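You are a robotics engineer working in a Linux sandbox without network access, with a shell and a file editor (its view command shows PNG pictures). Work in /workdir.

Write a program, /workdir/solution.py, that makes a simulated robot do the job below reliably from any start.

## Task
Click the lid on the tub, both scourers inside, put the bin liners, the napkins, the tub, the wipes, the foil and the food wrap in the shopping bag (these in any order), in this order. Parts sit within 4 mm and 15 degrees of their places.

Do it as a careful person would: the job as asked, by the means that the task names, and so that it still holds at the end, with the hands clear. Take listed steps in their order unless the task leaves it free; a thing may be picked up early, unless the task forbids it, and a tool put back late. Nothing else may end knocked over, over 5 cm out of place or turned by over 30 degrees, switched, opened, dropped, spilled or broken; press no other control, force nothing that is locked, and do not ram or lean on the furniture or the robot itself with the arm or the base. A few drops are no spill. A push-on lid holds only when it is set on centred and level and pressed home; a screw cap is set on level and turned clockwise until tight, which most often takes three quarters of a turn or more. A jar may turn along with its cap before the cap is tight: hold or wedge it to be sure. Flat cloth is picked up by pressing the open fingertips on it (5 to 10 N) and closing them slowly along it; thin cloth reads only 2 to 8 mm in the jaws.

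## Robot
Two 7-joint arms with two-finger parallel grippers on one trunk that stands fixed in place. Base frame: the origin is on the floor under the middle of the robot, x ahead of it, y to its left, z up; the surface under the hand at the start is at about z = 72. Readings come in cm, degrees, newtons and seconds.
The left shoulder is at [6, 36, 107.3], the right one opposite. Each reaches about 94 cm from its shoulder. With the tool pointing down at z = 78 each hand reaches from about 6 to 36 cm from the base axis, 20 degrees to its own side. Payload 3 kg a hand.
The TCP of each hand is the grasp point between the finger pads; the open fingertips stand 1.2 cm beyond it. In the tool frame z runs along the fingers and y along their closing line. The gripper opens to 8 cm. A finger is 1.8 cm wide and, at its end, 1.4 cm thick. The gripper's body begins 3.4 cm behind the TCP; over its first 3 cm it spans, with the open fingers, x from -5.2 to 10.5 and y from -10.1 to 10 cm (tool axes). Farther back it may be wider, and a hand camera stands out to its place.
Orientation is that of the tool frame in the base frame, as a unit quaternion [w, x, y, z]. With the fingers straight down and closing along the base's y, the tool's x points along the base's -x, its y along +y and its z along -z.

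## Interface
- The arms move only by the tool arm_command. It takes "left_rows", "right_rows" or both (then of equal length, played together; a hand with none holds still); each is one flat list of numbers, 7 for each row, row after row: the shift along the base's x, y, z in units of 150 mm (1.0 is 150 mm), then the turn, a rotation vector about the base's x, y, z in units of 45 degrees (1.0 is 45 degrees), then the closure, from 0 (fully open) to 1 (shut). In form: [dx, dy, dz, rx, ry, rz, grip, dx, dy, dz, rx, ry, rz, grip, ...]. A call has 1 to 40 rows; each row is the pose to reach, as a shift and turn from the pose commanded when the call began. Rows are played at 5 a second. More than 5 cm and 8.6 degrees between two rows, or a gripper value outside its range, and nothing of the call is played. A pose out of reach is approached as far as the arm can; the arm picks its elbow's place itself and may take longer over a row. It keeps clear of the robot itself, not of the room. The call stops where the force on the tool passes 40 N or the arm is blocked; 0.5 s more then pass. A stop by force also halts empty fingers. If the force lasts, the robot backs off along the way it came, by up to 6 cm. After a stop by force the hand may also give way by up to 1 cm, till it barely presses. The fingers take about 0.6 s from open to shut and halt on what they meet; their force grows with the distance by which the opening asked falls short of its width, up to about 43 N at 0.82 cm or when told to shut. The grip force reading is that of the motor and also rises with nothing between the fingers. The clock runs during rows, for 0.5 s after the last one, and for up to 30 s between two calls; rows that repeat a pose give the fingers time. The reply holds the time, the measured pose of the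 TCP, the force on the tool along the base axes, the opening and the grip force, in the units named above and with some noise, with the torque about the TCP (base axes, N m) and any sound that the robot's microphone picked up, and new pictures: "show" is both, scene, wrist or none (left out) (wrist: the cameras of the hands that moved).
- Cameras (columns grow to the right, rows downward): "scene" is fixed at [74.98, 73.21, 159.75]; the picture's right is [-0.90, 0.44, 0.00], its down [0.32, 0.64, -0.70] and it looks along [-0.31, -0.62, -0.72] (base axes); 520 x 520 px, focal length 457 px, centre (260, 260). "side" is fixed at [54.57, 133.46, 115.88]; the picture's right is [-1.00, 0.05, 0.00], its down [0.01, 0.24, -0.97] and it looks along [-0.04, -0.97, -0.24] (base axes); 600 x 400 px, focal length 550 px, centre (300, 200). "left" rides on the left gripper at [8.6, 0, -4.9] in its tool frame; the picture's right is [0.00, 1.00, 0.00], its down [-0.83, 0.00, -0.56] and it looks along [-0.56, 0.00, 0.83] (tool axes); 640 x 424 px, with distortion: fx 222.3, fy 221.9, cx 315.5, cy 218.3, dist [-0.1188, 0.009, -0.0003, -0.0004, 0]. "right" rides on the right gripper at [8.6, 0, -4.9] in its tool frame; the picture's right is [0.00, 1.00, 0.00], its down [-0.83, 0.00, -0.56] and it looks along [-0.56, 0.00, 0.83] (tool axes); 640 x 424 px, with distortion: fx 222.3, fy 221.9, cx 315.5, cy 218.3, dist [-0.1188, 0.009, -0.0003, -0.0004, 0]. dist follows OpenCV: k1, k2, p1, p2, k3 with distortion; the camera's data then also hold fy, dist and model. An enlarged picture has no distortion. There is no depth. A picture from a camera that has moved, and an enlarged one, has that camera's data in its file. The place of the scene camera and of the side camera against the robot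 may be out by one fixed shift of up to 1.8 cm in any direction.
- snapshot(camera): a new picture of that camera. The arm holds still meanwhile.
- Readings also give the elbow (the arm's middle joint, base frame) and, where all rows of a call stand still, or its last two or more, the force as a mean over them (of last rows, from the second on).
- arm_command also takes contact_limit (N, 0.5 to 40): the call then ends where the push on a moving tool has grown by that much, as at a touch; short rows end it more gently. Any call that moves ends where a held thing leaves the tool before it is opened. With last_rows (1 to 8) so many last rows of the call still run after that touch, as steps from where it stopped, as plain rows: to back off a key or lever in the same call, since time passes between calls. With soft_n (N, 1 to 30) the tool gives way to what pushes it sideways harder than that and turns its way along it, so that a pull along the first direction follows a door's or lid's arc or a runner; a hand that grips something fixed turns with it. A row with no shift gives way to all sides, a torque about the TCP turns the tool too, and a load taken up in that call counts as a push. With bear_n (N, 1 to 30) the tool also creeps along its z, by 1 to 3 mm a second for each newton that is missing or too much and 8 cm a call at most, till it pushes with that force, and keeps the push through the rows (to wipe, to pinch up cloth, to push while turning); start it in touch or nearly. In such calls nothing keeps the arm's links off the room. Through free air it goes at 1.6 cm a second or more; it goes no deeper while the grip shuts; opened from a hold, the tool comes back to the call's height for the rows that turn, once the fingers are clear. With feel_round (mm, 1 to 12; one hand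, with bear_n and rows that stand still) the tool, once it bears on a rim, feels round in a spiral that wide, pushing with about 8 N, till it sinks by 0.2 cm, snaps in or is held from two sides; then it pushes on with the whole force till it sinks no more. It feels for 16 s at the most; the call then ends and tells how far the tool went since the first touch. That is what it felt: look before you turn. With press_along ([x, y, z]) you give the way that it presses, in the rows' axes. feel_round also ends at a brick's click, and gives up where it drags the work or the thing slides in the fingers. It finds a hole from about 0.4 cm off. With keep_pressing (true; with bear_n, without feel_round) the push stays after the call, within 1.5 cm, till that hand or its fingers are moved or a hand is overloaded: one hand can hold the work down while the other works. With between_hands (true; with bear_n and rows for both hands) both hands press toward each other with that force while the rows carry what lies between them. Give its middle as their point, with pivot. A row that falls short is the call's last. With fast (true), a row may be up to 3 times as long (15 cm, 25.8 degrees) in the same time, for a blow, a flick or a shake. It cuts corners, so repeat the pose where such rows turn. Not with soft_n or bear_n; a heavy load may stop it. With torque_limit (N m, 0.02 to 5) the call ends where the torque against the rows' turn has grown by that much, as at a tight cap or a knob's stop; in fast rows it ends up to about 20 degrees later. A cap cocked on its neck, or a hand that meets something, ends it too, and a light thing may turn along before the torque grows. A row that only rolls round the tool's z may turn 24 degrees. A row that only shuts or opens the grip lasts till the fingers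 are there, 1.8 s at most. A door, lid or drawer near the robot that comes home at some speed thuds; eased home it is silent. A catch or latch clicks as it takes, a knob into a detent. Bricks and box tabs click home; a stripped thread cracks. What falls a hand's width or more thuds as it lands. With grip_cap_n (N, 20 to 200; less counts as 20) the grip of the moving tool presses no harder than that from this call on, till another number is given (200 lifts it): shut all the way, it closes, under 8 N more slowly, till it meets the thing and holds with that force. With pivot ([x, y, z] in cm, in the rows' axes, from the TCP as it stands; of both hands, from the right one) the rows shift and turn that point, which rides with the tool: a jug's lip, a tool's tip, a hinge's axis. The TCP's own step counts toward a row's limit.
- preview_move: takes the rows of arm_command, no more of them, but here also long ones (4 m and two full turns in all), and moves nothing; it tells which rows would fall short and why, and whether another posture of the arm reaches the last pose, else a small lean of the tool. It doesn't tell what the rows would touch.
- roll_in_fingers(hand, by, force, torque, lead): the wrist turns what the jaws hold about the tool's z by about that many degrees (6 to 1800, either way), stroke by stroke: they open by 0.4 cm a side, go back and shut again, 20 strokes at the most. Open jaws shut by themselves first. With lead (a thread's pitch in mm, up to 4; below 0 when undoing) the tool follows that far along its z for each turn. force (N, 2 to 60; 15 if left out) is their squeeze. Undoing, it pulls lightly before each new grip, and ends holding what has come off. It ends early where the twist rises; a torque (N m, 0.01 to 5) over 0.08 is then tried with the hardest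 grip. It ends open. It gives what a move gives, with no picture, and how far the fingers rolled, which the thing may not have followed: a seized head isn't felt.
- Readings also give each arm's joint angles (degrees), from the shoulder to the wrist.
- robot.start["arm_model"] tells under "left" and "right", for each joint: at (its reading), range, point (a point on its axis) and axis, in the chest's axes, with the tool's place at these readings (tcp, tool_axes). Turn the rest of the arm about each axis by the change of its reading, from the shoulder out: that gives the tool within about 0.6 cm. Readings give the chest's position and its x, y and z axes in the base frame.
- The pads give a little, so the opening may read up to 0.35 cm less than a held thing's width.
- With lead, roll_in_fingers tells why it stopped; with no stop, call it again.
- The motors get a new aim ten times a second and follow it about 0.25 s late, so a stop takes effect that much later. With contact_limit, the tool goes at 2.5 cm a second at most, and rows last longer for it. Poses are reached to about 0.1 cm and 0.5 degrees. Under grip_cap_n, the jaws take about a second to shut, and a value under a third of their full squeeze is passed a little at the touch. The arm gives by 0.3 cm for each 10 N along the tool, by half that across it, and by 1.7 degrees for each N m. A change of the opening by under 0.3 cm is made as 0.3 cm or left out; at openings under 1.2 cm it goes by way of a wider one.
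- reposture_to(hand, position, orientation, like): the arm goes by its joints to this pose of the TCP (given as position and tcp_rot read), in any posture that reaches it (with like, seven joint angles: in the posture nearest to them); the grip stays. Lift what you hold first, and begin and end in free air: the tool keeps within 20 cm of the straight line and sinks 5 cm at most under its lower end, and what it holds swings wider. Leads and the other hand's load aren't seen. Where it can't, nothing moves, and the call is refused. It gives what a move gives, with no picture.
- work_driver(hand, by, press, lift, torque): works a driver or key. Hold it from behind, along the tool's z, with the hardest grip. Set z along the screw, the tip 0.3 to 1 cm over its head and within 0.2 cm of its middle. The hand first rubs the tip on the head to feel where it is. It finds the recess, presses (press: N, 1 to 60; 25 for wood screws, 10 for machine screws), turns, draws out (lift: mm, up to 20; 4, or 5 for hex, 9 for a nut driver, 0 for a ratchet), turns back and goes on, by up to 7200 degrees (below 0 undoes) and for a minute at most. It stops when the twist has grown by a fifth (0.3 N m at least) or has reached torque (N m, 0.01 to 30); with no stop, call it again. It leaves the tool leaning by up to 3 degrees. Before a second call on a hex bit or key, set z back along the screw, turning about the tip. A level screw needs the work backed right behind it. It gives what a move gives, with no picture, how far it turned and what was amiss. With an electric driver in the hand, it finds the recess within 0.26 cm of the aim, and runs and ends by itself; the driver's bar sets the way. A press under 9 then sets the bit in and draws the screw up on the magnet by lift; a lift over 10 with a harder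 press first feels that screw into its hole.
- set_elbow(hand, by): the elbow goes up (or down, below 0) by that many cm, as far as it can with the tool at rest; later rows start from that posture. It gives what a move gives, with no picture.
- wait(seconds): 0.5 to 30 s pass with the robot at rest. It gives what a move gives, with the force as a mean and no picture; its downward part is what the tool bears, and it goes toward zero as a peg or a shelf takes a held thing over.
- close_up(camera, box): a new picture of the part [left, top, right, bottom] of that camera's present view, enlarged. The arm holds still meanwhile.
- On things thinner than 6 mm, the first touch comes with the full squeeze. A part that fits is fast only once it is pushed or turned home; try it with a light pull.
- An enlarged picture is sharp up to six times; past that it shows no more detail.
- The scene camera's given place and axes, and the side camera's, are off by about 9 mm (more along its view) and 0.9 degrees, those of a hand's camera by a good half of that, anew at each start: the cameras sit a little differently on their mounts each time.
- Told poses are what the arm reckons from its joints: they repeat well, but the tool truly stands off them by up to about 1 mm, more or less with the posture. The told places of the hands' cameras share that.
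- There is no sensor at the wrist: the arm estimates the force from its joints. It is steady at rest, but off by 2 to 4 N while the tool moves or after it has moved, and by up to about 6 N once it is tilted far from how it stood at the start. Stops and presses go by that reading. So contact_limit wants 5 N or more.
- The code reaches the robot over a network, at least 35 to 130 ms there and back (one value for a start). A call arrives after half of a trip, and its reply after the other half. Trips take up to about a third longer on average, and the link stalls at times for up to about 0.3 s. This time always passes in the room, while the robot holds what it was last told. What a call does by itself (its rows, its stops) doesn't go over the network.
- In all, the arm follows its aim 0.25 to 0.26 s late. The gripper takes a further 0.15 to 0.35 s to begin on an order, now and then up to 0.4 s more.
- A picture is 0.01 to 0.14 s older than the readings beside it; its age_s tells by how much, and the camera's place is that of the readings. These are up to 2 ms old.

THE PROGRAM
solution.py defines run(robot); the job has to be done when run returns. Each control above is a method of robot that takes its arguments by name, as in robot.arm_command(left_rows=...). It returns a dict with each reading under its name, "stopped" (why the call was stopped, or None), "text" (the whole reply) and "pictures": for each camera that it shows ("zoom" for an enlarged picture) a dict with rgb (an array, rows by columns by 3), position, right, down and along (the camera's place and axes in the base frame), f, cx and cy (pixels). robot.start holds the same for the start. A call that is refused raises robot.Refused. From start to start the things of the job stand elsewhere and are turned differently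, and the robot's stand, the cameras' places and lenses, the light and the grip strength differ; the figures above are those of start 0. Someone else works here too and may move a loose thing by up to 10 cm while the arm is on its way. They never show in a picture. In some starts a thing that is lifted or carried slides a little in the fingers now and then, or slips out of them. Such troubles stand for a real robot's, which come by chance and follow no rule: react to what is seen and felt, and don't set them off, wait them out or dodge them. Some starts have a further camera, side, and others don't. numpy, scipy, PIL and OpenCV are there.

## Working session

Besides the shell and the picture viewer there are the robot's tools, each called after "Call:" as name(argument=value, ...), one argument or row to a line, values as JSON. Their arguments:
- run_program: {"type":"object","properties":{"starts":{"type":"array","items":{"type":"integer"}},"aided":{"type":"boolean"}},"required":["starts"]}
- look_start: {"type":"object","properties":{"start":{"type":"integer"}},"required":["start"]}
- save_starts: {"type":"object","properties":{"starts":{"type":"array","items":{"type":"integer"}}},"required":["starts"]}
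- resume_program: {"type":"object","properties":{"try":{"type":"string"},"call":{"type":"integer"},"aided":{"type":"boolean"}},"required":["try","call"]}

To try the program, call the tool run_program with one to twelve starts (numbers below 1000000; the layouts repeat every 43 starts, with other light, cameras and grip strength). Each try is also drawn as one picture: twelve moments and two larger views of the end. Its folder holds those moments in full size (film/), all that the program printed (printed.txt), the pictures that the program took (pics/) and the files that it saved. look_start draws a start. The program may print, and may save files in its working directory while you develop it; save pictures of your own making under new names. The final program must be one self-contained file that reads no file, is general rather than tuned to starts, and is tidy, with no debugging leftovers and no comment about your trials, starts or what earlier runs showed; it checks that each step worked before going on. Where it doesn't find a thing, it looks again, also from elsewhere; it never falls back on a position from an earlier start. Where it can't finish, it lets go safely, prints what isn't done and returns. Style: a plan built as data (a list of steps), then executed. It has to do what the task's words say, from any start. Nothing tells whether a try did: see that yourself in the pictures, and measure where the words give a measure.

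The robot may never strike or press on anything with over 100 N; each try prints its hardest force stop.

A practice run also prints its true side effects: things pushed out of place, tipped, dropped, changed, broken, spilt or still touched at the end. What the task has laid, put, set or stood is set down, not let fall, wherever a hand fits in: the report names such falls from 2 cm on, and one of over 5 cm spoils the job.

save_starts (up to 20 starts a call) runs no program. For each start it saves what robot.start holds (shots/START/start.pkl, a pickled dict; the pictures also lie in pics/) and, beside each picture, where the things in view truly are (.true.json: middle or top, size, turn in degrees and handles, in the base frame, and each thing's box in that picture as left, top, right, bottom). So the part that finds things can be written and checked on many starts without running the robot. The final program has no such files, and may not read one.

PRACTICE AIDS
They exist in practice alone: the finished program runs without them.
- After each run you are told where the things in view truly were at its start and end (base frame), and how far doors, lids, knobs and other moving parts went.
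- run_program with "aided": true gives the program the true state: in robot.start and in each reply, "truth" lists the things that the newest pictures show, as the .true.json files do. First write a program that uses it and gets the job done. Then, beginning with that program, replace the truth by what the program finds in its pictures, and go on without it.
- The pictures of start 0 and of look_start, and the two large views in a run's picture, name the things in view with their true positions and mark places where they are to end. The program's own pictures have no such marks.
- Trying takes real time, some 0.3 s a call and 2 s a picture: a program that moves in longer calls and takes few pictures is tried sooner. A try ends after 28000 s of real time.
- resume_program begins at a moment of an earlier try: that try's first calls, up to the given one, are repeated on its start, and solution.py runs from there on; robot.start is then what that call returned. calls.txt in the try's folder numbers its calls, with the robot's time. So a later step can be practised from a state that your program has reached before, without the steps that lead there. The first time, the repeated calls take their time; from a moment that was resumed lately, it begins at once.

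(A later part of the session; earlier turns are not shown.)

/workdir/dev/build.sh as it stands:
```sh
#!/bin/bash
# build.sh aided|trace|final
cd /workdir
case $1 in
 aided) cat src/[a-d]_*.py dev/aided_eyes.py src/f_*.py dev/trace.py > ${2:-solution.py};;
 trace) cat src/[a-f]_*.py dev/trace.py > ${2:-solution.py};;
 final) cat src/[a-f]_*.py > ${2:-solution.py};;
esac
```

```bash
cd /workdir; wc -l src/*.py; cat src/a_geometry.py src/b_world.py
```

```text
  217 src/a_geometry.py
  145 src/b_world.py
  413 src/c_planner.py
  167 src/d_arms.py
  516 src/e_eyes.py
  458 src/f_job.py
 1916 total
"""Close the scourer tub and pack the shopping bag.

Lengths are in cm, angles in degrees, forces in N, all in the robot's base frame.
"""
import heapq
import re
from collections import Counter
from dataclasses import dataclass, field, replace
from functools import lru_cache
from itertools import chain, count, islice, product
from operator import itemgetter

import cv2
import numpy as np
from scipy import ndimage
from scipy.spatial.transform import Rotation

# --------------------------------------------------------------------------- shapes

TABLE_Z = 72.0
UP = np.array([0.0, 0.0, 1.0])
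UNCHECKED = 1.0         # the doubt about a place that no picture has borne out yet
LOST = np.inf


def vec(*values):
    return np.array(values, float)


def unit(v):
    return v / np.linalg.norm(v)


def about(axis, degrees):
    """Rotation matrix about axis 0, 1 or 2."""
    c, s = np.cos(np.radians(degrees)), np.sin(np.radians(degrees))
    i, j = (axis + 1) % 3, (axis + 2) % 3
    m = np.eye(3)
    m[i, i], m[i, j], m[j, i], m[j, j] = c, -s, s, c
    return m


def heading(yaw):
    return about(2, yaw)[:, 0]


def bearing(v):
    return np.degrees(np.arctan2(v[1], v[0]))


def nearest_turn(angle, to, period=360.0):
    return (angle - to + period / 2) % period - period / 2 + to


@lru_cache(maxsize=None)
def shell(xs, ys, zs, spacing):
    """Points on the surface of the box that spans the three ranges."""
    axes = [np.linspace(a, b, int(np.ceil(abs(b - a) / spacing)) + 1) for a, b in (xs, ys, zs)]
    points = np.array(list(product(*axes)))
    return points[((points == [xs[0], ys[0], zs[0]]) | (points == [xs[1], ys[1], zs[1]])).any(1)]


@dataclass(frozen=True, eq=False)
class Solid:
    """An upright box, or a roll lying along its length; yaw is the heading of the length."""
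    centre: np.ndarray
    yaw: float
    size: np.ndarray
    roll: bool = False
    doubt: float = UNCHECKED
    proof: float = 1.0      # the merit of the best match that has shown it to be there

    @property
    def bottom(self):
        return self.centre[2] - self.size[2] / 2

    @property
    def top(self):
        return self.centre[2] + self.size[2] / 2

    def shifted(self, by):
        return replace(self, centre=self.centre + by)

    def outer(self, points):
        return np.asarray(points, float) @ about(2, self.yaw).T + self.centre

    def inner(self, points):
        return (np.asarray(points, float) - self.centre) @ about(2, self.yaw)

    def surface(self, spacing=2.5):
        half = self.size / 2
        points = shell(*zip(-half, half), spacing).copy()
        if self.roll:
            points[:, 1:] *= half[1] / np.maximum(np.hypot(*points[:, 1:].T), half[1])[:, None]
        return self.outer(points)

    def distance(self, points):
        """Signed distance from each point to the surface."""
        q = np.abs(self.inner(points))
        if self.roll:
            q = np.stack([q[..., 0], np.hypot(q[..., 1], q[..., 2])], -1) - self.size[:2] / 2
        else:
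            q = q - self.size / 2
        return np.linalg.norm(np.maximum(q, 0), axis=-1) + np.minimum(q.max(-1), 0)

    def hides(self, eye, points, margin=0.0):
        """Whether the box round the solid lies between the eye and each point."""
        start = self.inner(eye)
        faces = np.multiply.outer((-1, 1), self.size / 2 + margin) - start
        crossings = faces[:, None] / (self.inner(points) - start + 1e-9)
        return crossings.min(0).max(1).clip(0) < crossings.max(0).min(1).clip(max=1)

    def rise(self, aside):
        """How far the upper side is over the middle, that far from the centre line."""
        return np.sqrt(np.maximum(self.size[2] ** 2 / 4 - self.roll * aside ** 2, 0))

    def height_at(self, points):
        """Height of the upper side under each point; 0 beside the solid."""
        q = np.abs(self.inner(points))
        return np.where((q[:, :2] < self.size[:2] / 2).all(1), self.centre[2] + self.rise(q[:, 1]), 0.0)


def gap(points, solids):
    """Least distance from the points to any of the solids, counted up to 5 cm."""
    low, high = points.min(0) - 5.0, points.max(0) + 5.0
    near = [s for s in solids
            if np.linalg.norm(s.centre - s.centre.clip(low, high)) < np.linalg.norm(s.size) / 2]
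    return min([5.0] + [solid.distance(points).min() for solid in near])


# --------------------------------------------------------------------------- the hand

FINGERS_DOWN = np.diag([-1.0, 1.0, -1.0])
MAX_OPENING = 8.0
FINGERTIP = 1.2
CAMERA_AT = vec(8.6, 0.0, -4.9)
HAND_BODY = np.vstack([
    shell((-2.0, 2.0), (-10.1, 10.1), (-6.0, -3.4), 2.1),
    shell((-2.8, 2.8), (-10.1, 10.1), (-11.0, -6.5), 2.9),
    shell((-5.2, -3.0), (-1.8, 1.8), (-9.0, -5.0), 2.2),
    shell((7.3, 10.5), (-1.3, 1.3), (-8.0, -4.3), 2.0),
    shell((-2.8, 2.8), (-9.0, 9.0), (-15.0, -12.0), 3.0),
    shell((-4.0, 4.0), (-4.0, 4.0), (-24.0, -15.0), 4.0)])
FINGER = np.array([(x, y, z)
                   for z, ys in ((1.2, (0, 0.7, 1.45)), (0.4, (0, 1.45)), (-0.45, (0, 1.45)),
                                 (-1.3, (1.0, 2.0)), (-2.1, (1.2, 2.55)), (-3.4, (1.2, 2.55)))
                   for y in ys for x in (-0.9, 0.9)])
SHOULDERS = {'left': vec(6.0, 36.0, 107.3), 'right': vec(6.0, -36.0, 107.3)}
WRIST_MIDDLE = {'left': -45.0, 'right': 45.0}


@dataclass(frozen=True, eq=False)
class Pose:
    """A pose of the TCP. Pitch leans the hand about its closing line and raises the camera."""
    at: np.ndarray
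    yaw: float
    pitch: float = 0.0
    roll: float = 0.0

    @property
    def axes(self):
        return about(2, self.yaw) @ about(0, self.roll) @ about(1, self.pitch) @ FINGERS_DOWN

    def shifted(self, by):
        return replace(self, at=self.at + by)

    def raised(self, by):
        """The pose lifted square to its closing line."""
        return self.shifted(by * (about(2, self.yaw) @ about(0, self.roll))[:, 2])

    def level_with(self, z):
        return replace(self, at=vec(self.at[0], self.at[1], z))

    def towards(self, other, t):
        return Pose(*(a + t * (b - a) for a, b in zip(vars(self).values(), vars(other).values())))

    def away_from(self, other):
        """Distance and turn between two poses."""
        turn = vec(self.yaw - other.yaw, self.pitch - other.pitch, self.roll - other.roll)
        return np.linalg.norm(self.at - other.at), np.linalg.norm(turn)

    def is_near(self, other, distance, turn):
        return all(np.less(self.away_from(other), (distance, turn)))

    def fingers(self, opening):
        finger = FINGER + [0, opening / 2, 0]
        return np.vstack([finger, finger * [1, -1, 1]]) @ self.axes.T + self.at

    def wrist(self, hand):
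        """Centre of the wrist, and the way from the shoulder to it across the tool."""
        along = self.axes[:, 2]
        flange = self.at - 21.0 * along
        out = flange - SHOULDERS[hand]
        out = unit(out - along * (out @ along))
        return flange - 8.8 * out, out

    def body(self, hand):
        centre, out = self.wrist(hand)
        along = self.axes[:, 2]
        housing = centre + np.array(list(product((-5, 0, 5), (-5, 0, 5), (4.5,)))) @ [
            out, np.cross(along, out), along]
        return np.vstack([HAND_BODY @ self.axes.T + self.at, housing])

    def twist(self, hand):
        """How far the last joint is turned from the middle of its range."""
        out, axes = self.wrist(hand)[1], self.axes
        return nearest_turn(np.degrees(np.arctan2(-out @ axes[:, 1], -out @ axes[:, 0])) - WRIST_MIDDLE[hand], 0)

    def wound(self, hand):
        """The same pose, with its yaw counted the way the last joint can turn."""
        yaw = bearing(self.at - SHOULDERS[hand]) + WRIST_MIDDLE[hand] + self.twist(hand)
        return replace(self, yaw=nearest_turn(self.yaw, yaw))

    def strain(self, hand):
        """0 for an easy pose, over 1 for one that the arm cannot take."""
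        stretch = np.linalg.norm(self.wrist(hand)[0] - SHOULDERS[hand])
        return max(0.0, (stretch - 62.0) / 9.3, (26.0 - stretch) / 6.5, (abs(self.twist(hand)) - 120.0) / 34.0)


# --------------------------------------------------------------------------- the things

@dataclass(frozen=True)
class Kind:
    size: tuple
    depth: float            # how far under its top the TCP takes it
    roll: bool = False
    squeeze: float = None   # how far the jaws press into a thing that gives
    tilt: float = 0.0       # how far off level it is carried
    taper: float = 0.3      # what each cm costs that it is held off its middle
    period: int = 180       # the turn after which it looks the same

    def at(self, x, y, yaw, bottom=TABLE_Z):
        return Solid(vec(x, y, bottom + self.size[2] / 2), yaw, vec(*self.size), self.roll)


KINDS = {
    'tub': Kind((10.8, 5.8, 2.1), 0.5),
    'lid': Kind((10.8, 5.8, 2.9), 0.7, squeeze=0.25),
    'closed tub': Kind((10.8, 5.8, 4.4), 0.8, squeeze=0.25, tilt=15.0),
    'first scourer': Kind((4.2, 4.2, 3.4), 0.8),
    'second scourer': Kind((4.2, 4.2, 3.4), 0.8),
    'bin liners': Kind((8.5, 5.2, 5.2), 2.0, roll=True),
    'napkins': Kind((11.0, 5.6, 4.2), 1.4, squeeze=1.2),
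    'wipes': Kind((12.7, 5.9, 3.3), 1.3, squeeze=1.2, taper=1.8),
    'foil': Kind((21.5, 4.2, 4.2), 0.9, period=360),
    'food wrap': Kind((21.0, 4.2, 4.2), 1.5, roll=True, period=360),
}
SCOURERS = ('first scourer', 'second scourer')
POCKET_OFFSET = 2.38        # of each pocket from the middle of the tub
POCKET_FLOOR = 0.4
TABLE = Kind((55.0, 120.0, 0.0), 0.0)
BAG = Kind((22.0, 32.0, 18.0), 0.0)
BAG_FLOOR = 0.3
HANDLE_SIZE = vec(13.6, 14.4, 6.0)
TRAVEL_Z = 98.0
# A slot is x, y and heading in the bag's frame, and the height of its layer. The hand is nearly
# as wide as the bag, so the things lie crosswise in three layers about the middle. The tub
# comes last, since a push on it or on what it lies on can spring its lid.
SLOTS = {
    'food wrap': (0.5, -6.9, 39, 0.0),
    'bin liners': (-2.8, 8.0, 44, 0.0),
    'foil': (0.0, 0.8, 42, 0.0),
    'wipes': (0.8, -4.7, 170, 4.2),
    'napkins': (4.1, 2.6, 0, 4.2),
    'closed tub': (1.2, -1.0, 45, 8.4),
}


class Setback(Exception):
    """Something went wrong that another try may put right; a suspect is a thing to find anew."""

    def __init__(self, message, suspect=None):
        super().__init__(message)
        self.suspect = suspect


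@dataclass
class World:
    """What the robot believes about the table."""
    table: Solid = None
    bag: Solid = None
    loose: dict = field(default_factory=dict)       # things on the table
    packed: dict = field(default_factory=dict)      # things in the bag, in the bag's frame
    seated: dict = field(default_factory=dict)      # scourers in the tub: -1 or 1, the end
    covered: bool = False                           # whether the lid lies on the tub
    drooping: list = None                           # handles over the opening, if known: 1 near, -1 far

    def knows(self, name):
        return name in self.loose and self.loose[name].doubt < LOST

    def lose(self, name, near):
        """The thing is to be looked for; till it is found, its last place is kept clear of."""
        self.loose[name] = replace(KINDS[name].at(*near.centre[:2], near.yaw), doubt=LOST)

    def cover(self):
        tub = self.loose.pop('tub')
        self.loose['closed tub'] = KINDS['closed tub'].at(*tub.centre[:2], tub.yaw)
        self.covered = True

    def uncover(self):
        whole = self.loose.pop('closed tub')
        self.lose('tub', whole)
        self.lose('lid', whole)
        self.covered = False

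    def unbagged(self):
        """The names of the things that should be lying about or be in a hand."""
        merged = ('tub', 'lid') if self.covered else ('closed tub',)
        return [name for name in KINDS if name not in (*merged, *self.seated, *self.packed)]

    def pocket(self, end):
        """Where a scourer sits in that end of the tub."""
        tub = self.loose['tub']
        return KINDS[SCOURERS[0]].at(*tub.outer([end * POCKET_OFFSET, 0, 0])[:2], tub.yaw, tub.bottom + POCKET_FLOOR)

    def from_bag(self, solid):
        return replace(solid, centre=self.bag.outer(solid.centre), yaw=solid.yaw + self.bag.yaw)

    def pack(self, name, solid):
        self.packed[name] = replace(solid, centre=self.bag.inner(solid.centre),
                                    yaw=solid.yaw - self.bag.yaw)

    def contents(self):
        return [self.from_bag(solid) for solid in self.packed.values()]

    def handles(self):
        """The room that the handles take when both hang outwards."""
        reach = (BAG.size[0] + HANDLE_SIZE[0]) / 2
        return [self.from_bag(Solid(vec(side * reach, 0, 7.5), 0.0, HANDLE_SIZE)) for side in (-1, 1)]

    def furniture(self):
        """The sill along the table's far edge and the window behind it, with a margin."""
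        edge = self.table.size[0] / 2
        return [Solid(self.table.outer([edge + start + 20, 0, 0]), self.table.yaw, vec(40, 400, 2 * height))
                for start, height in ((0.4, 4.6), (5.4, 150.0))]

    def others(self, *names):
        solids = [solid for name, solid in self.loose.items() if name not in names]
        if 'tub' in self.loose and 'tub' not in names:
            solids += [self.pocket(end) for end in self.seated.values()]
        return solids

    def obstacles(self, *names):
        return self.others(*names) + [replace(self.bag, size=self.bag.size + 0.6)] + self.furniture()

    def on_table(self, solid, margin):
        corners = self.table.inner(solid.surface(50.0))[:, :2]
        return (np.abs(corners) < self.table.size[:2] / 2 - margin).all()

    def room_in_bag(self, points):
        """Least distance from the points under the rim to the bag's walls."""
        inside = self.bag.inner(points[points[:, 2] < self.bag.top + 0.5])
        return (self.bag.size[:2] / 2 - 0.1 - np.abs(inside[:, :2])).min(initial=5.0)

    def rested_in_bag(self, solid, unevenness):
        """The solid lowered onto what is in the bag, and how far its middle is from tipping."""
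        under = solid.outer(solid.size * shell((-0.5, 0.5), (-0.5, 0.5), (0.0, 0.0), 0.06))
        heights = np.max([np.full(len(under), TABLE_Z + BAG_FLOOR)]
                         + [other.height_at(under) for other in self.contents()], axis=0)
        support = cv2.convexHull(under[heights > heights.max() - unevenness, :2].astype(np.float32))
        margin = cv2.pointPolygonTest(support, tuple(solid.centre[:2]), True)
        return solid.shifted(UP * (heights.max() - solid.bottom)), margin
```

```bash
cd /workdir; grep -v 'ok$' /tmp/mc1.txt | tail -30; wc -l /tmp/mc1.txt; ps aux | grep mc.py | head
```

```text
164 | cpu 40 | end 8.0 | shoves | 5 | spots | 5 | Not done: seat the first scourer; seat the second scourer; set the lid on the tub; click the lid home; fold the handles out of the way; bag the food wrap; bag the bin liners; bag the foil; bag the wipes; bag the napkins; bag the closed tub | Setback: no hand can get at the first scourer | bag [ 47. -29.] foil(-8,-40,95) food(1,-44,94) wipe(26,-40,57) napk(17,-22,164) tub(27,25,66) lid(3,47,131) bin (7,31,10) firs(6,20,67) seco(28,48,83)
48 /tmp/mc1.txt
agent    11064  0.0  0.0   4320  2696 ?        S    11:30   0:00 grep mc.py
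```

```bash
cd /workdir; cat src/c_planner.py
```

```text
# --------------------------------------------------------------------------- planning

@dataclass(frozen=True)
class Grip:
    """How the hand sits on a level thing: along it, over its middle, and leaning."""
    along: float
    rise: float
    pitch: float
    tilt: float = 0.0       # how much further the hand leans once the thing is lifted

    def carrying(self, solid):
        """The grip on a level stand-in for the tilted thing, which reaches as low as its low end."""
        along, _, rise = about(1, self.tilt) @ vec(self.along, 0, self.rise)
        return Grip(along, rise + solid.size[0] / 2 * np.sin(np.radians(abs(self.tilt))), self.pitch + self.tilt)

    def offset(self, yaw, roll):
        return about(2, yaw) @ about(0, roll) @ vec(self.along, 0, self.rise)

    def pose(self, solid, yaw, roll=0.0):
        return Pose(solid.centre + self.offset(yaw, roll), yaw, self.pitch, roll)

    def held(self, solid, pose):
        """Where the solid is with the hand at that pose."""
        return replace(solid, centre=pose.at - self.offset(pose.yaw, pose.roll), yaw=pose.yaw)


@dataclass(frozen=True, eq=False)
class Goal:
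    """A place for a thing; `beside` names the things that it is meant to touch there."""
    solid: Solid
    cost: float = 0.0
    in_bag: bool = False
    beside: tuple = ()


@dataclass(frozen=True, eq=False)
class Way:
    """Four poses that lead from the travel height down to a thing or its place."""
    cost: float
    hand: str
    high: Pose
    hover: Pose
    near: Pose
    end: Pose
    opening: float
    grip: Grip = None
    goal: Goal = None

    @property
    def poses(self):
        return [self.high, self.hover, self.near, self.end]


SHIFTS = (0.0, 1.2, -1.2, 3.0, -3.0, 5.0, -5.0)
PITCHES = (0, 15, -15, 28, -28, 34, 40, 50)
ASKEW = list(product((0, 24, -24, 12, -12), (0, 12, -12)))       # turns and rolls off square to a box
ROLLS = (0, 10, -10, 20, -20, 29, -29)
SIDESTEPS = [vec(0, 0, 0)] + [8.0 * heading(angle) for angle in range(0, 360, 45)]


def tightness(clearance, least=0.05):
    return 4.0 * max(0.0, 1.2 - clearance) ** 2 if clearance > least else np.inf


def effort(hand, poses):
    strain = max(pose.strain(hand) for pose in poses)
    return 2.0 * strain ** 6 if strain < 1.0 else np.inf


def cheapest_first(rough, work_out, limit=np.inf):
    """Yield (cost, result) by rising cost, working out no more options than that takes.

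    Rough is a list, or a rising stream, of (part of the cost, option); work_out gives (the rest, result).
    """
    heap = []
    if isinstance(rough, list):
        rough = sorted(rough, key=itemgetter(0))
    for order, (part, option) in enumerate(chain(rough, [(np.inf, None)])):
        while heap and heap[0][0] <= part:
            yield heapq.heappop(heap)[::2]
        if part >= limit:
            return
        rest, result = work_out(option)
        if part + rest < limit:
            heapq.heappush(heap, (part + rest, order, result))


def between(start, end, spacing=3.5, angle=15.0):
    distance, turn = start.away_from(end)
    steps = int(np.ceil(max(distance / spacing, turn / angle, 1.0)))
    return [start.towards(end, (i + 1) / steps) for i in range(steps)]


class Planner:
    """Chooses hands, grips and ways that stay clear of everything the world knows of."""

    def __init__(self, world, arms):
        self.world, self.arms = world, arms

    def detour(self, hand, pose):
        distance, turn = self.arms.pose[hand].away_from(pose.wound(hand))
        return 0.004 * distance + 0.002 * turn

    def swept(self, hand, poses, opening, load=None):
        """Points of the hand, and of the (grip, solid) that it holds, at all the poses."""
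        points = [part for pose in poses for part in (pose.body(hand), pose.fingers(opening))]
        if load:
            points += [load[0].held(load[1], pose).surface() for pose in poses]
        return np.vstack(points)

    def crowding(self, points, ignored):
        """Cost of coming close to things; the bag gives a little, where nothing else will do."""
        world = self.world
        return max(tightness(gap(points, world.others(*ignored) + world.furniture())),
                   tightness(gap(points, [world.bag]) - 0.3, least=-1.6))

    def brushing(self, points):
        """Cost of coming close to the handles, which give way."""
        depth = 0.0
        for handle in self.world.handles():
            level = handle.inner(points[(points[:, 2] > handle.bottom) & (points[:, 2] < handle.top + 3)])
            depth = (handle.size[:2] / 2 + 1.0 - np.abs(level[:, :2])).min(1).max(initial=depth)
        return 0.5 * depth + 0.1 * depth ** 2

    def way_down(self, hand, end, opening, ignored, load=None):
        """The best way from the travel height to a pose near the table."""
        def work_out(option):
            step, unwind = option
            near = replace(end.raised(3.6), pitch=end.pitch + (load[0].tilt if load else 0.0))
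            hover = replace(near, at=near.at + 3.6 * UP + step, yaw=near.yaw - unwind)
            high = hover.level_with(TRAVEL_Z)
            poses = [end, near] + between(near, hover) + between(hover, high)
            cost = effort(hand, poses)
            if cost < np.inf:
                points = self.swept(hand, poses[2:], opening, load)
                cost += self.crowding(points, ignored) + 0.5 * self.brushing(end.body(hand))
                cost += 1.5 * self.brushing(self.swept(hand, [hover] + between(hover, high), opening, load))
            return cost, (high, hover, near, end)

        twist = end.twist(hand)
        unwinds = (0.0, 20 * np.sign(twist)) if abs(twist) > 135 else (0.0,)
        rough = [(0.5 * step.any() + 0.04 * abs(unwind), (step, unwind)) for step in SIDESTEPS for unwind in unwinds]
        cost, poses = next(cheapest_first(rough, work_out), (np.inf, [end] * 4))
        return Way(cost, hand, *poses, opening)

    def way_on_table(self, hand, grip, solid, end, ignored):
        """The way to take a solid from the table or to set it down there."""
        skew = 0.0 if solid.size[0] == solid.size[1] else nearest_turn(end.yaw - solid.yaw, 0, 180)
        askew = np.radians(np.hypot(skew, 0 if solid.roll else end.roll))
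        width = solid.size[1] / np.cos(askew) + 1.8 * np.tan(askew)
        body, fingers = end.body(hand), end.fingers(width)
        over_table = (fingers[:, 2].min() - TABLE_Z - 0.12) / max(0.01, np.sin(np.radians(abs(end.roll))))
        beside = gap(fingers, self.world.obstacles(*ignored))
        slack = min(1.3, (MAX_OPENING - width) / 2, beside / 2 + 0.1, over_table)
        clearance = min(gap(body, [solid]) + 0.4, body[:, 2].min() - TABLE_Z)
        cost = max(self.crowding(body, ignored), tightness(clearance)) + tightness(slack + 0.15)
        if cost == np.inf or slack < 0.25:
            return Way(np.inf, hand, *[end] * 4, width)
        way = self.way_down(hand, end, width + 2 * slack, ignored, (grip, solid))
        return replace(way, cost=way.cost + cost, grip=grip)

    def way_in_bag(self, hand, grip, solid, end):
        """The way to set a solid down in the bag: in through the middle, then aside."""
        opening = solid.size[1] + 0.7
        contents = self.world.contents()
        body, fingers = end.body(hand), end.fingers(opening)
        outline = np.vstack([body, fingers, solid.surface()])
        clearance = min(self.world.room_in_bag(outline), gap(body, contents + [solid]) + 0.2,
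                        gap(fingers, contents) + 0.4, body[:, 2].min() - TABLE_Z - BAG_FLOOR)
        if clearance < 0.05:
            return Way(np.inf, hand, *[end] * 4, opening)
        inward = (self.world.bag.centre - solid.centre) * [1, 1, 0]
        step = max((inward * part for part in (0.0, 0.15, 0.3)),
                   key=lambda step: self.world.room_in_bag(outline + step))
        clear_of = max([solid.bottom] + [other.top for other in contents])
        near = end.shifted(UP * max(2.0, clear_of + 0.8 - solid.bottom))
        hover = near.shifted(step + UP)
        high = hover.level_with(TRAVEL_Z)
        cost = tightness(clearance) + effort(hand, [high, hover, end])
        return Way(cost, hand, high, hover, near, end, opening, grip)

    def ways_to_put(self, name, hand, grip, goals):
        """Ways to set down the thing as it is held, the best first."""
        def work_out(option):
            goal, flip, roll = option
            end = grip.pose(goal.solid, goal.solid.yaw + flip, roll).wound(hand)
            if end.strain(hand) > 1.0:
                return np.inf, None
            if goal.in_bag:
                way = self.way_in_bag(hand, grip, goal.solid, end)
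            else:
                way = self.way_on_table(hand, grip, goal.solid, end, (name,) + goal.beside)
            return way.cost + self.detour(hand, end), replace(way, goal=goal)

        rough = [(goal.cost + 0.01 * abs(roll), (goal, flip, roll))
                 for goal, flip in product(goals, (0, 180))
                 for roll in (ROLLS if goal.solid.roll and goal.in_bag else (0,))]
        return (replace(way, cost=cost) for cost, way in cheapest_first(rough, work_out))

    def ways_to_take(self, name, solid, exact=False, like=None, limit=np.inf):
        """Ways to take the thing, the best first; `like` keeps to the grip of an earlier way.

        A thing taken askew stays partly so in the jaws, which will not do where its place is to be exact.
        """
        def work_out(option):
            hand, grip, yaw, roll, skew = option
            end = replace(grip.pose(solid, yaw, roll), yaw=yaw + skew).wound(hand)
            if end.strain(hand) > 1.0:
                return np.inf, None
            way = self.way_on_table(hand, grip, solid, end, (name,))
            return way.cost + self.detour(hand, end), way

        kind, is_round = KINDS[name], name in SCOURERS
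        yaws = range(0, 360, 30) if is_round else (solid.yaw, solid.yaw + 180)
        shifts = [shift for shift in SHIFTS if abs(shift) <= max(solid.size[0] / 2 - 2.45, 0)]
        pitches = [pitch for pitch in PITCHES if pitch >= 0 or solid.size[0] / 2 < CAMERA_AT[0]]
        styles = [(0.0, 0, kind.tilt), (0.0, 0, -kind.tilt)] if kind.tilt else list(product(shifts, pitches, (0.0,)))
        twists = [(0, 0)] if exact or is_round or kind.tilt else ASKEW
        if solid.roll:
            twists = list(product((0,) if exact else (0, 24, -24), ROLLS))
        rough = []
        for hand, (shift, pitch, tilt), (skew, roll) in product(SHOULDERS, styles, twists):
            askew = np.hypot(skew, 0 if solid.roll else roll)
            grip = Grip(shift, solid.size[2] / 2 - kind.depth + 0.3 * bool(askew), pitch, tilt)
            if like is None or (hand, grip) == (like.hand, like.grip):
                cost = 0.04 * abs(pitch) + 0.03 * abs(roll) + kind.taper * abs(shift) + 0.15 * askew
                rough += [(cost + 0.3 * (hand != self.arms.working), (hand, grip, yaw, roll, skew)) for yaw in yaws]
        return cheapest_first(rough, work_out, limit)

    def first_followable(self, ways, lead=()):
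        """The first way that the arm can really follow; ways like a refused one are passed over."""
        refused = []
        for way in islice(ways, 60):
            if any(way.hand == other.hand and way.end.is_near(other.end, 8.0, 15.0) for other in refused):
                continue
            if self.arms.can_follow(way.hand, [*lead, *way.poses]):
                return way
            refused.append(way)
            if len(refused) == 6:
                break
        return None

    def transfer(self, name, goals, limit=np.inf, like=None):
        """The best way to take the thing such that it can go on to a goal, or None."""
        @lru_cache(maxsize=None)
        def onward(hand, grip):
            put = next(self.ways_to_put(name, hand, grip.carrying(solid), goals), None)
            return put.cost if put else np.inf

        solid, bound = self.world.loose[name], like.cost + 1.5 if like else limit
        takes = self.ways_to_take(name, solid, any(goal.in_bag or goal.beside for goal in goals), like, bound)
        for cost, take in islice(cheapest_first(takes, lambda way: (onward(way.hand, way.grip), way), bound), 12):
            if self.arms.can_follow(take.hand, take.poses) and self.first_followable(
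                    self.ways_to_put(name, take.hand, take.grip.carrying(solid), goals), take.poses + [take.high]):
                return replace(take, cost=cost)
        return self.transfer(name, goals, limit) if like else None

    def placement(self, name, hand, grip, goals):
        return self.first_followable(self.ways_to_put(name, hand, grip, goals))

    def ways_straight_down(self, name, solid, hands, depth):
        """Upright ways onto the middle of the solid, the best first."""
        grip = Grip(0.0, solid.size[2] / 2 - depth, 0.0)
        ends = [(hand, grip.pose(solid, solid.yaw + flip).wound(hand)) for hand in hands for flip in (0, 180)]
        ways = [self.way_on_table(hand, grip, solid, end, (name,)) for hand, end in ends if end.strain(hand) < 1]
        return sorted((way for way in ways if way.cost < np.inf),
                      key=lambda way: way.cost + self.detour(way.hand, way.end))

    def bag_goals(self, name, anywhere=False):
        """Steady places in the bag near the thing's slot."""
        solid, (x, y, yaw, height) = KINDS[name].at(0, 0, 0), SLOTS[name]
        xs, ys, turns = (0, 0.8, -0.8), (0, 0.8, -0.8), (0, 7, -7)
        places = [(x + dx, y + dy, yaw + turn) for dx, dy, turn in product(xs, ys, turns)]
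        if anywhere:
            places = product(np.arange(-4.5, 5, 1.5), np.arange(-9, 9.1, 1.5), range(0, 180, 15))
        goals = []
        for u, v, angle in places:
            there = self.world.from_bag(replace(solid, centre=vec(u, v, 0), yaw=angle))
            clearance = self.world.room_in_bag(there.surface(50.0))
            if clearance < 0.2:
                continue
            there, margin = self.world.rested_in_bag(there, 1.2 if KINDS[name].tilt else 0.35)
            over = max(0.0, there.bottom - TABLE_Z - BAG_FLOOR - height)
            off = np.hypot(u - x, v - y) + 0.1 * abs(nearest_turn(angle, yaw, 180) - yaw)
            cost = min(1.2 * off, 3.0) + over + tightness(margin / 1.6)
            if cost < np.inf and there.top < self.world.bag.top - 1:
                goals.append(Goal(there, cost, in_bag=True))
        return sorted(goals, key=lambda goal: goal.cost)[:60]

    def is_handy(self, name, solid, hand):
        """Whether that hand can come straight down on the solid with room to spare."""
        return any(way.cost < 1.5 and way.end.strain(hand) < 0.8
                   for way in self.ways_straight_down(name, solid, [hand], KINDS[name].depth))

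    def free_spots(self, name, solid, hands):
        """Places on the table, near where the solid is, that are handy for one of the hands."""
        def work_out(there):
            free = (self.world.on_table(there, 2.5)
                    and gap(there.surface(), self.world.obstacles(name)) > 2.5
                    and any(self.is_handy(name, there, hand) for hand in hands))
            return (0.0 if free else np.inf), there

        table = self.world.table
        xs, ys = (np.arange(-half + 6, half - 5, 4.0) for half in table.size[:2] / 2)
        rough = []
        for x, y, yaw in product(xs, ys, range(0, 180, 30)):
            there = replace(solid, centre=table.outer([x, y, solid.size[2] / 2]), yaw=yaw)
            rough.append((0.04 * np.linalg.norm((there.centre - solid.centre)[:2]), there))
        return [Goal(there, cost) for cost, there in islice(cheapest_first(rough, work_out), 80)]

    def pushing_pose(self, name, side, turn, pitch):
        """The pose and opening that push the thing towards that side: from behind, or from inside the tub."""
        solid = self.world.loose[name]
        depth, face = solid.size[1::-1] if side % 180 else solid.size[:2]
        height = solid.size[2] * 0.85 if solid.roll else max(2.3, solid.size[2] * 0.6)
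        pose = Pose(solid.centre, solid.yaw + turn, pitch).level_with(TABLE_Z + height)
        if name == 'tub' and not self.world.seated and turn % 180:
            return pose.shifted(0.022 * pitch * heading(pose.yaw) - 0.3 * UP), 3.4
        opening = 0.5 if (turn - side) % 180 else min(4.8, face - 3.0)
        fingers, direction = pose.fingers(opening), heading(solid.yaw + side)
        ahead = (fingers[fingers[:, 2] < solid.top + 0.4] - pose.at) @ direction
        return pose.shifted(-(depth / 2 + ahead.max(initial=0.0) + 0.25) * direction), opening

    def shove(self, name):
        """A way down to the thing and a push that makes it easier to take, or None."""
        world, solid = self.world, self.world.loose[name]

        @lru_cache(maxsize=None)
        def onward(side, length):
            there = solid.shifted(length * heading(solid.yaw + side))
            outline = there.surface(1.5)
            if length and not (world.on_table(there, 1.0) and gap(outline, [world.bag] + world.furniture()) > 0.2):
                return np.inf
            jostling = max(0.0, 0.5 - gap(outline, world.others(name)))
            return 2.0 * jostling + next(self.ways_to_take(name, there), (np.inf,))[0]

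        def work_out(option):
            hand, end, opening, side, length = option
            push, body = length * heading(solid.yaw + side), end.body(hand)
            points = np.vstack([body, end.fingers(opening)])
            passed = np.vstack([points + push * part for part in (0.0, 0.5, 1.0)] + [points + push + 6 * UP])
            cost = effort(hand, [end.shifted(push)]) + 0.3 * self.crowding(passed, (name,))
            cost += 0.3 * tightness(min(body[:, 2].min() - TABLE_Z - 0.3, gap(body, [solid])))
            if cost == np.inf or not onward(side, length) < onward(0, 0.0) - 1.0:
                return np.inf, None
            way = self.way_down(hand, end, opening, (name,))
            return cost + 0.5 * way.cost + onward(side, length), (way, push)

        rough = []
        for side, turn, pitch in product(range(0, 360, 90), range(0, 360, 90), (0, 15, -15, 25, -25, 35)):
            end, opening = self.pushing_pose(name, side, turn, pitch)
            for hand, length in product(SHOULDERS, (4.0, 6.0, 8.5, 11.5)):
                if end.strain(hand) < 1.0:
                    cost = 0.02 * abs(pitch) + 0.15 * length + 1.5 * (opening < 1)
                    rough.append((cost, (hand, end.wound(hand), opening, side, length)))
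        for _, (way, push) in islice(cheapest_first(rough, work_out), 8):
            if self.arms.can_follow(way.hand, way.poses + [way.end.shifted(push)]):
                return way, push
        return None

    def handle_arc(self, wall):
        """A hand and the poses that swing the handle of that wall from over the opening to outside."""
        arc = [(14.5, 100, 0), (14.5, 85.4, 0), (10, 93, 0.1), (4, 97.5, 0.3), (-2, 98, 0.5), (-7, 95, 0.75),
               (-10, 91, 1), (-11, 88, 1), (-9, 102, 1)]
        bag = replace(self.world.bag, yaw=self.world.bag.yaw + 90 - 90 * wall)
        rough = []
        for hand, side, pitch, turned in product(SHOULDERS, (1, -1), (0, 20, -20), (False, True)):
            first = Pose(bag.centre, bag.yaw + 90 * side, pitch, 20 * side).wound(hand)
            last = replace(first, roll=0)
            if turned:
                last = replace(last, yaw=first.yaw - 90 * side, pitch=45)
            poses = [replace(first.towards(last, t),
                             at=bag.outer([x - bag.size[0] / 2, 0, z - bag.centre[2]]))
                     for x, z, t in arc]
            cost = effort(hand, poses) + 0.1 * abs(pitch) + turned + self.detour(hand, poses[0])
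            rough.append((cost, (hand, poses)))
        options = cheapest_first(rough, lambda option: (0.0 if self.arms.can_follow(*option) else np.inf,
                                                        option))
        return next(options, (None, None))[1]

    def viewpoint(self, target, height, slant, avoid):
        """A hand and a pose that look down at the target, away from earlier camera places."""
        rough = []
        for hand, back, yaw in product(SHOULDERS, (0.15, 0.3, 0.45, 0.6), range(0, 360, 30)):
            camera = vec(target[0], target[1], TABLE_Z + height) - back * height * heading(yaw)
            pose = Pose(camera - about(2, yaw) @ FINGERS_DOWN @ CAMERA_AT, yaw).wound(hand)
            cost = effort(hand, [pose]) + 4 * abs(back - slant) + 2 * self.detour(hand, pose)
            cost += 0.3 * (hand != self.arms.working)
            cost += sum(0.15 * max(0.0, 20.0 - np.linalg.norm(camera - other)) for other in avoid)
            rough.append((cost, (hand, pose, camera)))

        def work_out(option):
            hand, pose, camera = option
            cost = 0.0
            if self.world.table:
                cost += tightness(gap(pose.body(hand), self.world.furniture()) - 2.0)
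            if self.world.bag and self.world.bag.distance(target) > 0:
                sight = camera + np.linspace(0, 0.9, 30)[:, None] * (target - camera)
                cost += 1.5 * max(0.0, 2.0 - gap(sight, [self.world.bag]))
                cost += 0.4 * max(0.0, 2.0 - gap(sight, self.world.handles()))
            return cost, (hand, pose)

        options = (option for _, option in islice(cheapest_first(rough, work_out), 8))
        return next(((hand, pose) for hand, pose in options if self.arms.can_follow(hand, [pose])), None)

    def is_clear(self, hand, start, end, load):
        """Whether the hand may go straight from one pose to the other."""
        poses = between(start, end)
        points = self.swept(hand, poses, self.arms.width(hand), load and (load.grip, load.solid))
        return (effort(hand, poses) < np.inf and gap(points, self.world.obstacles()) > 1.0
                and gap(points, self.world.handles()) > 0.5)
```

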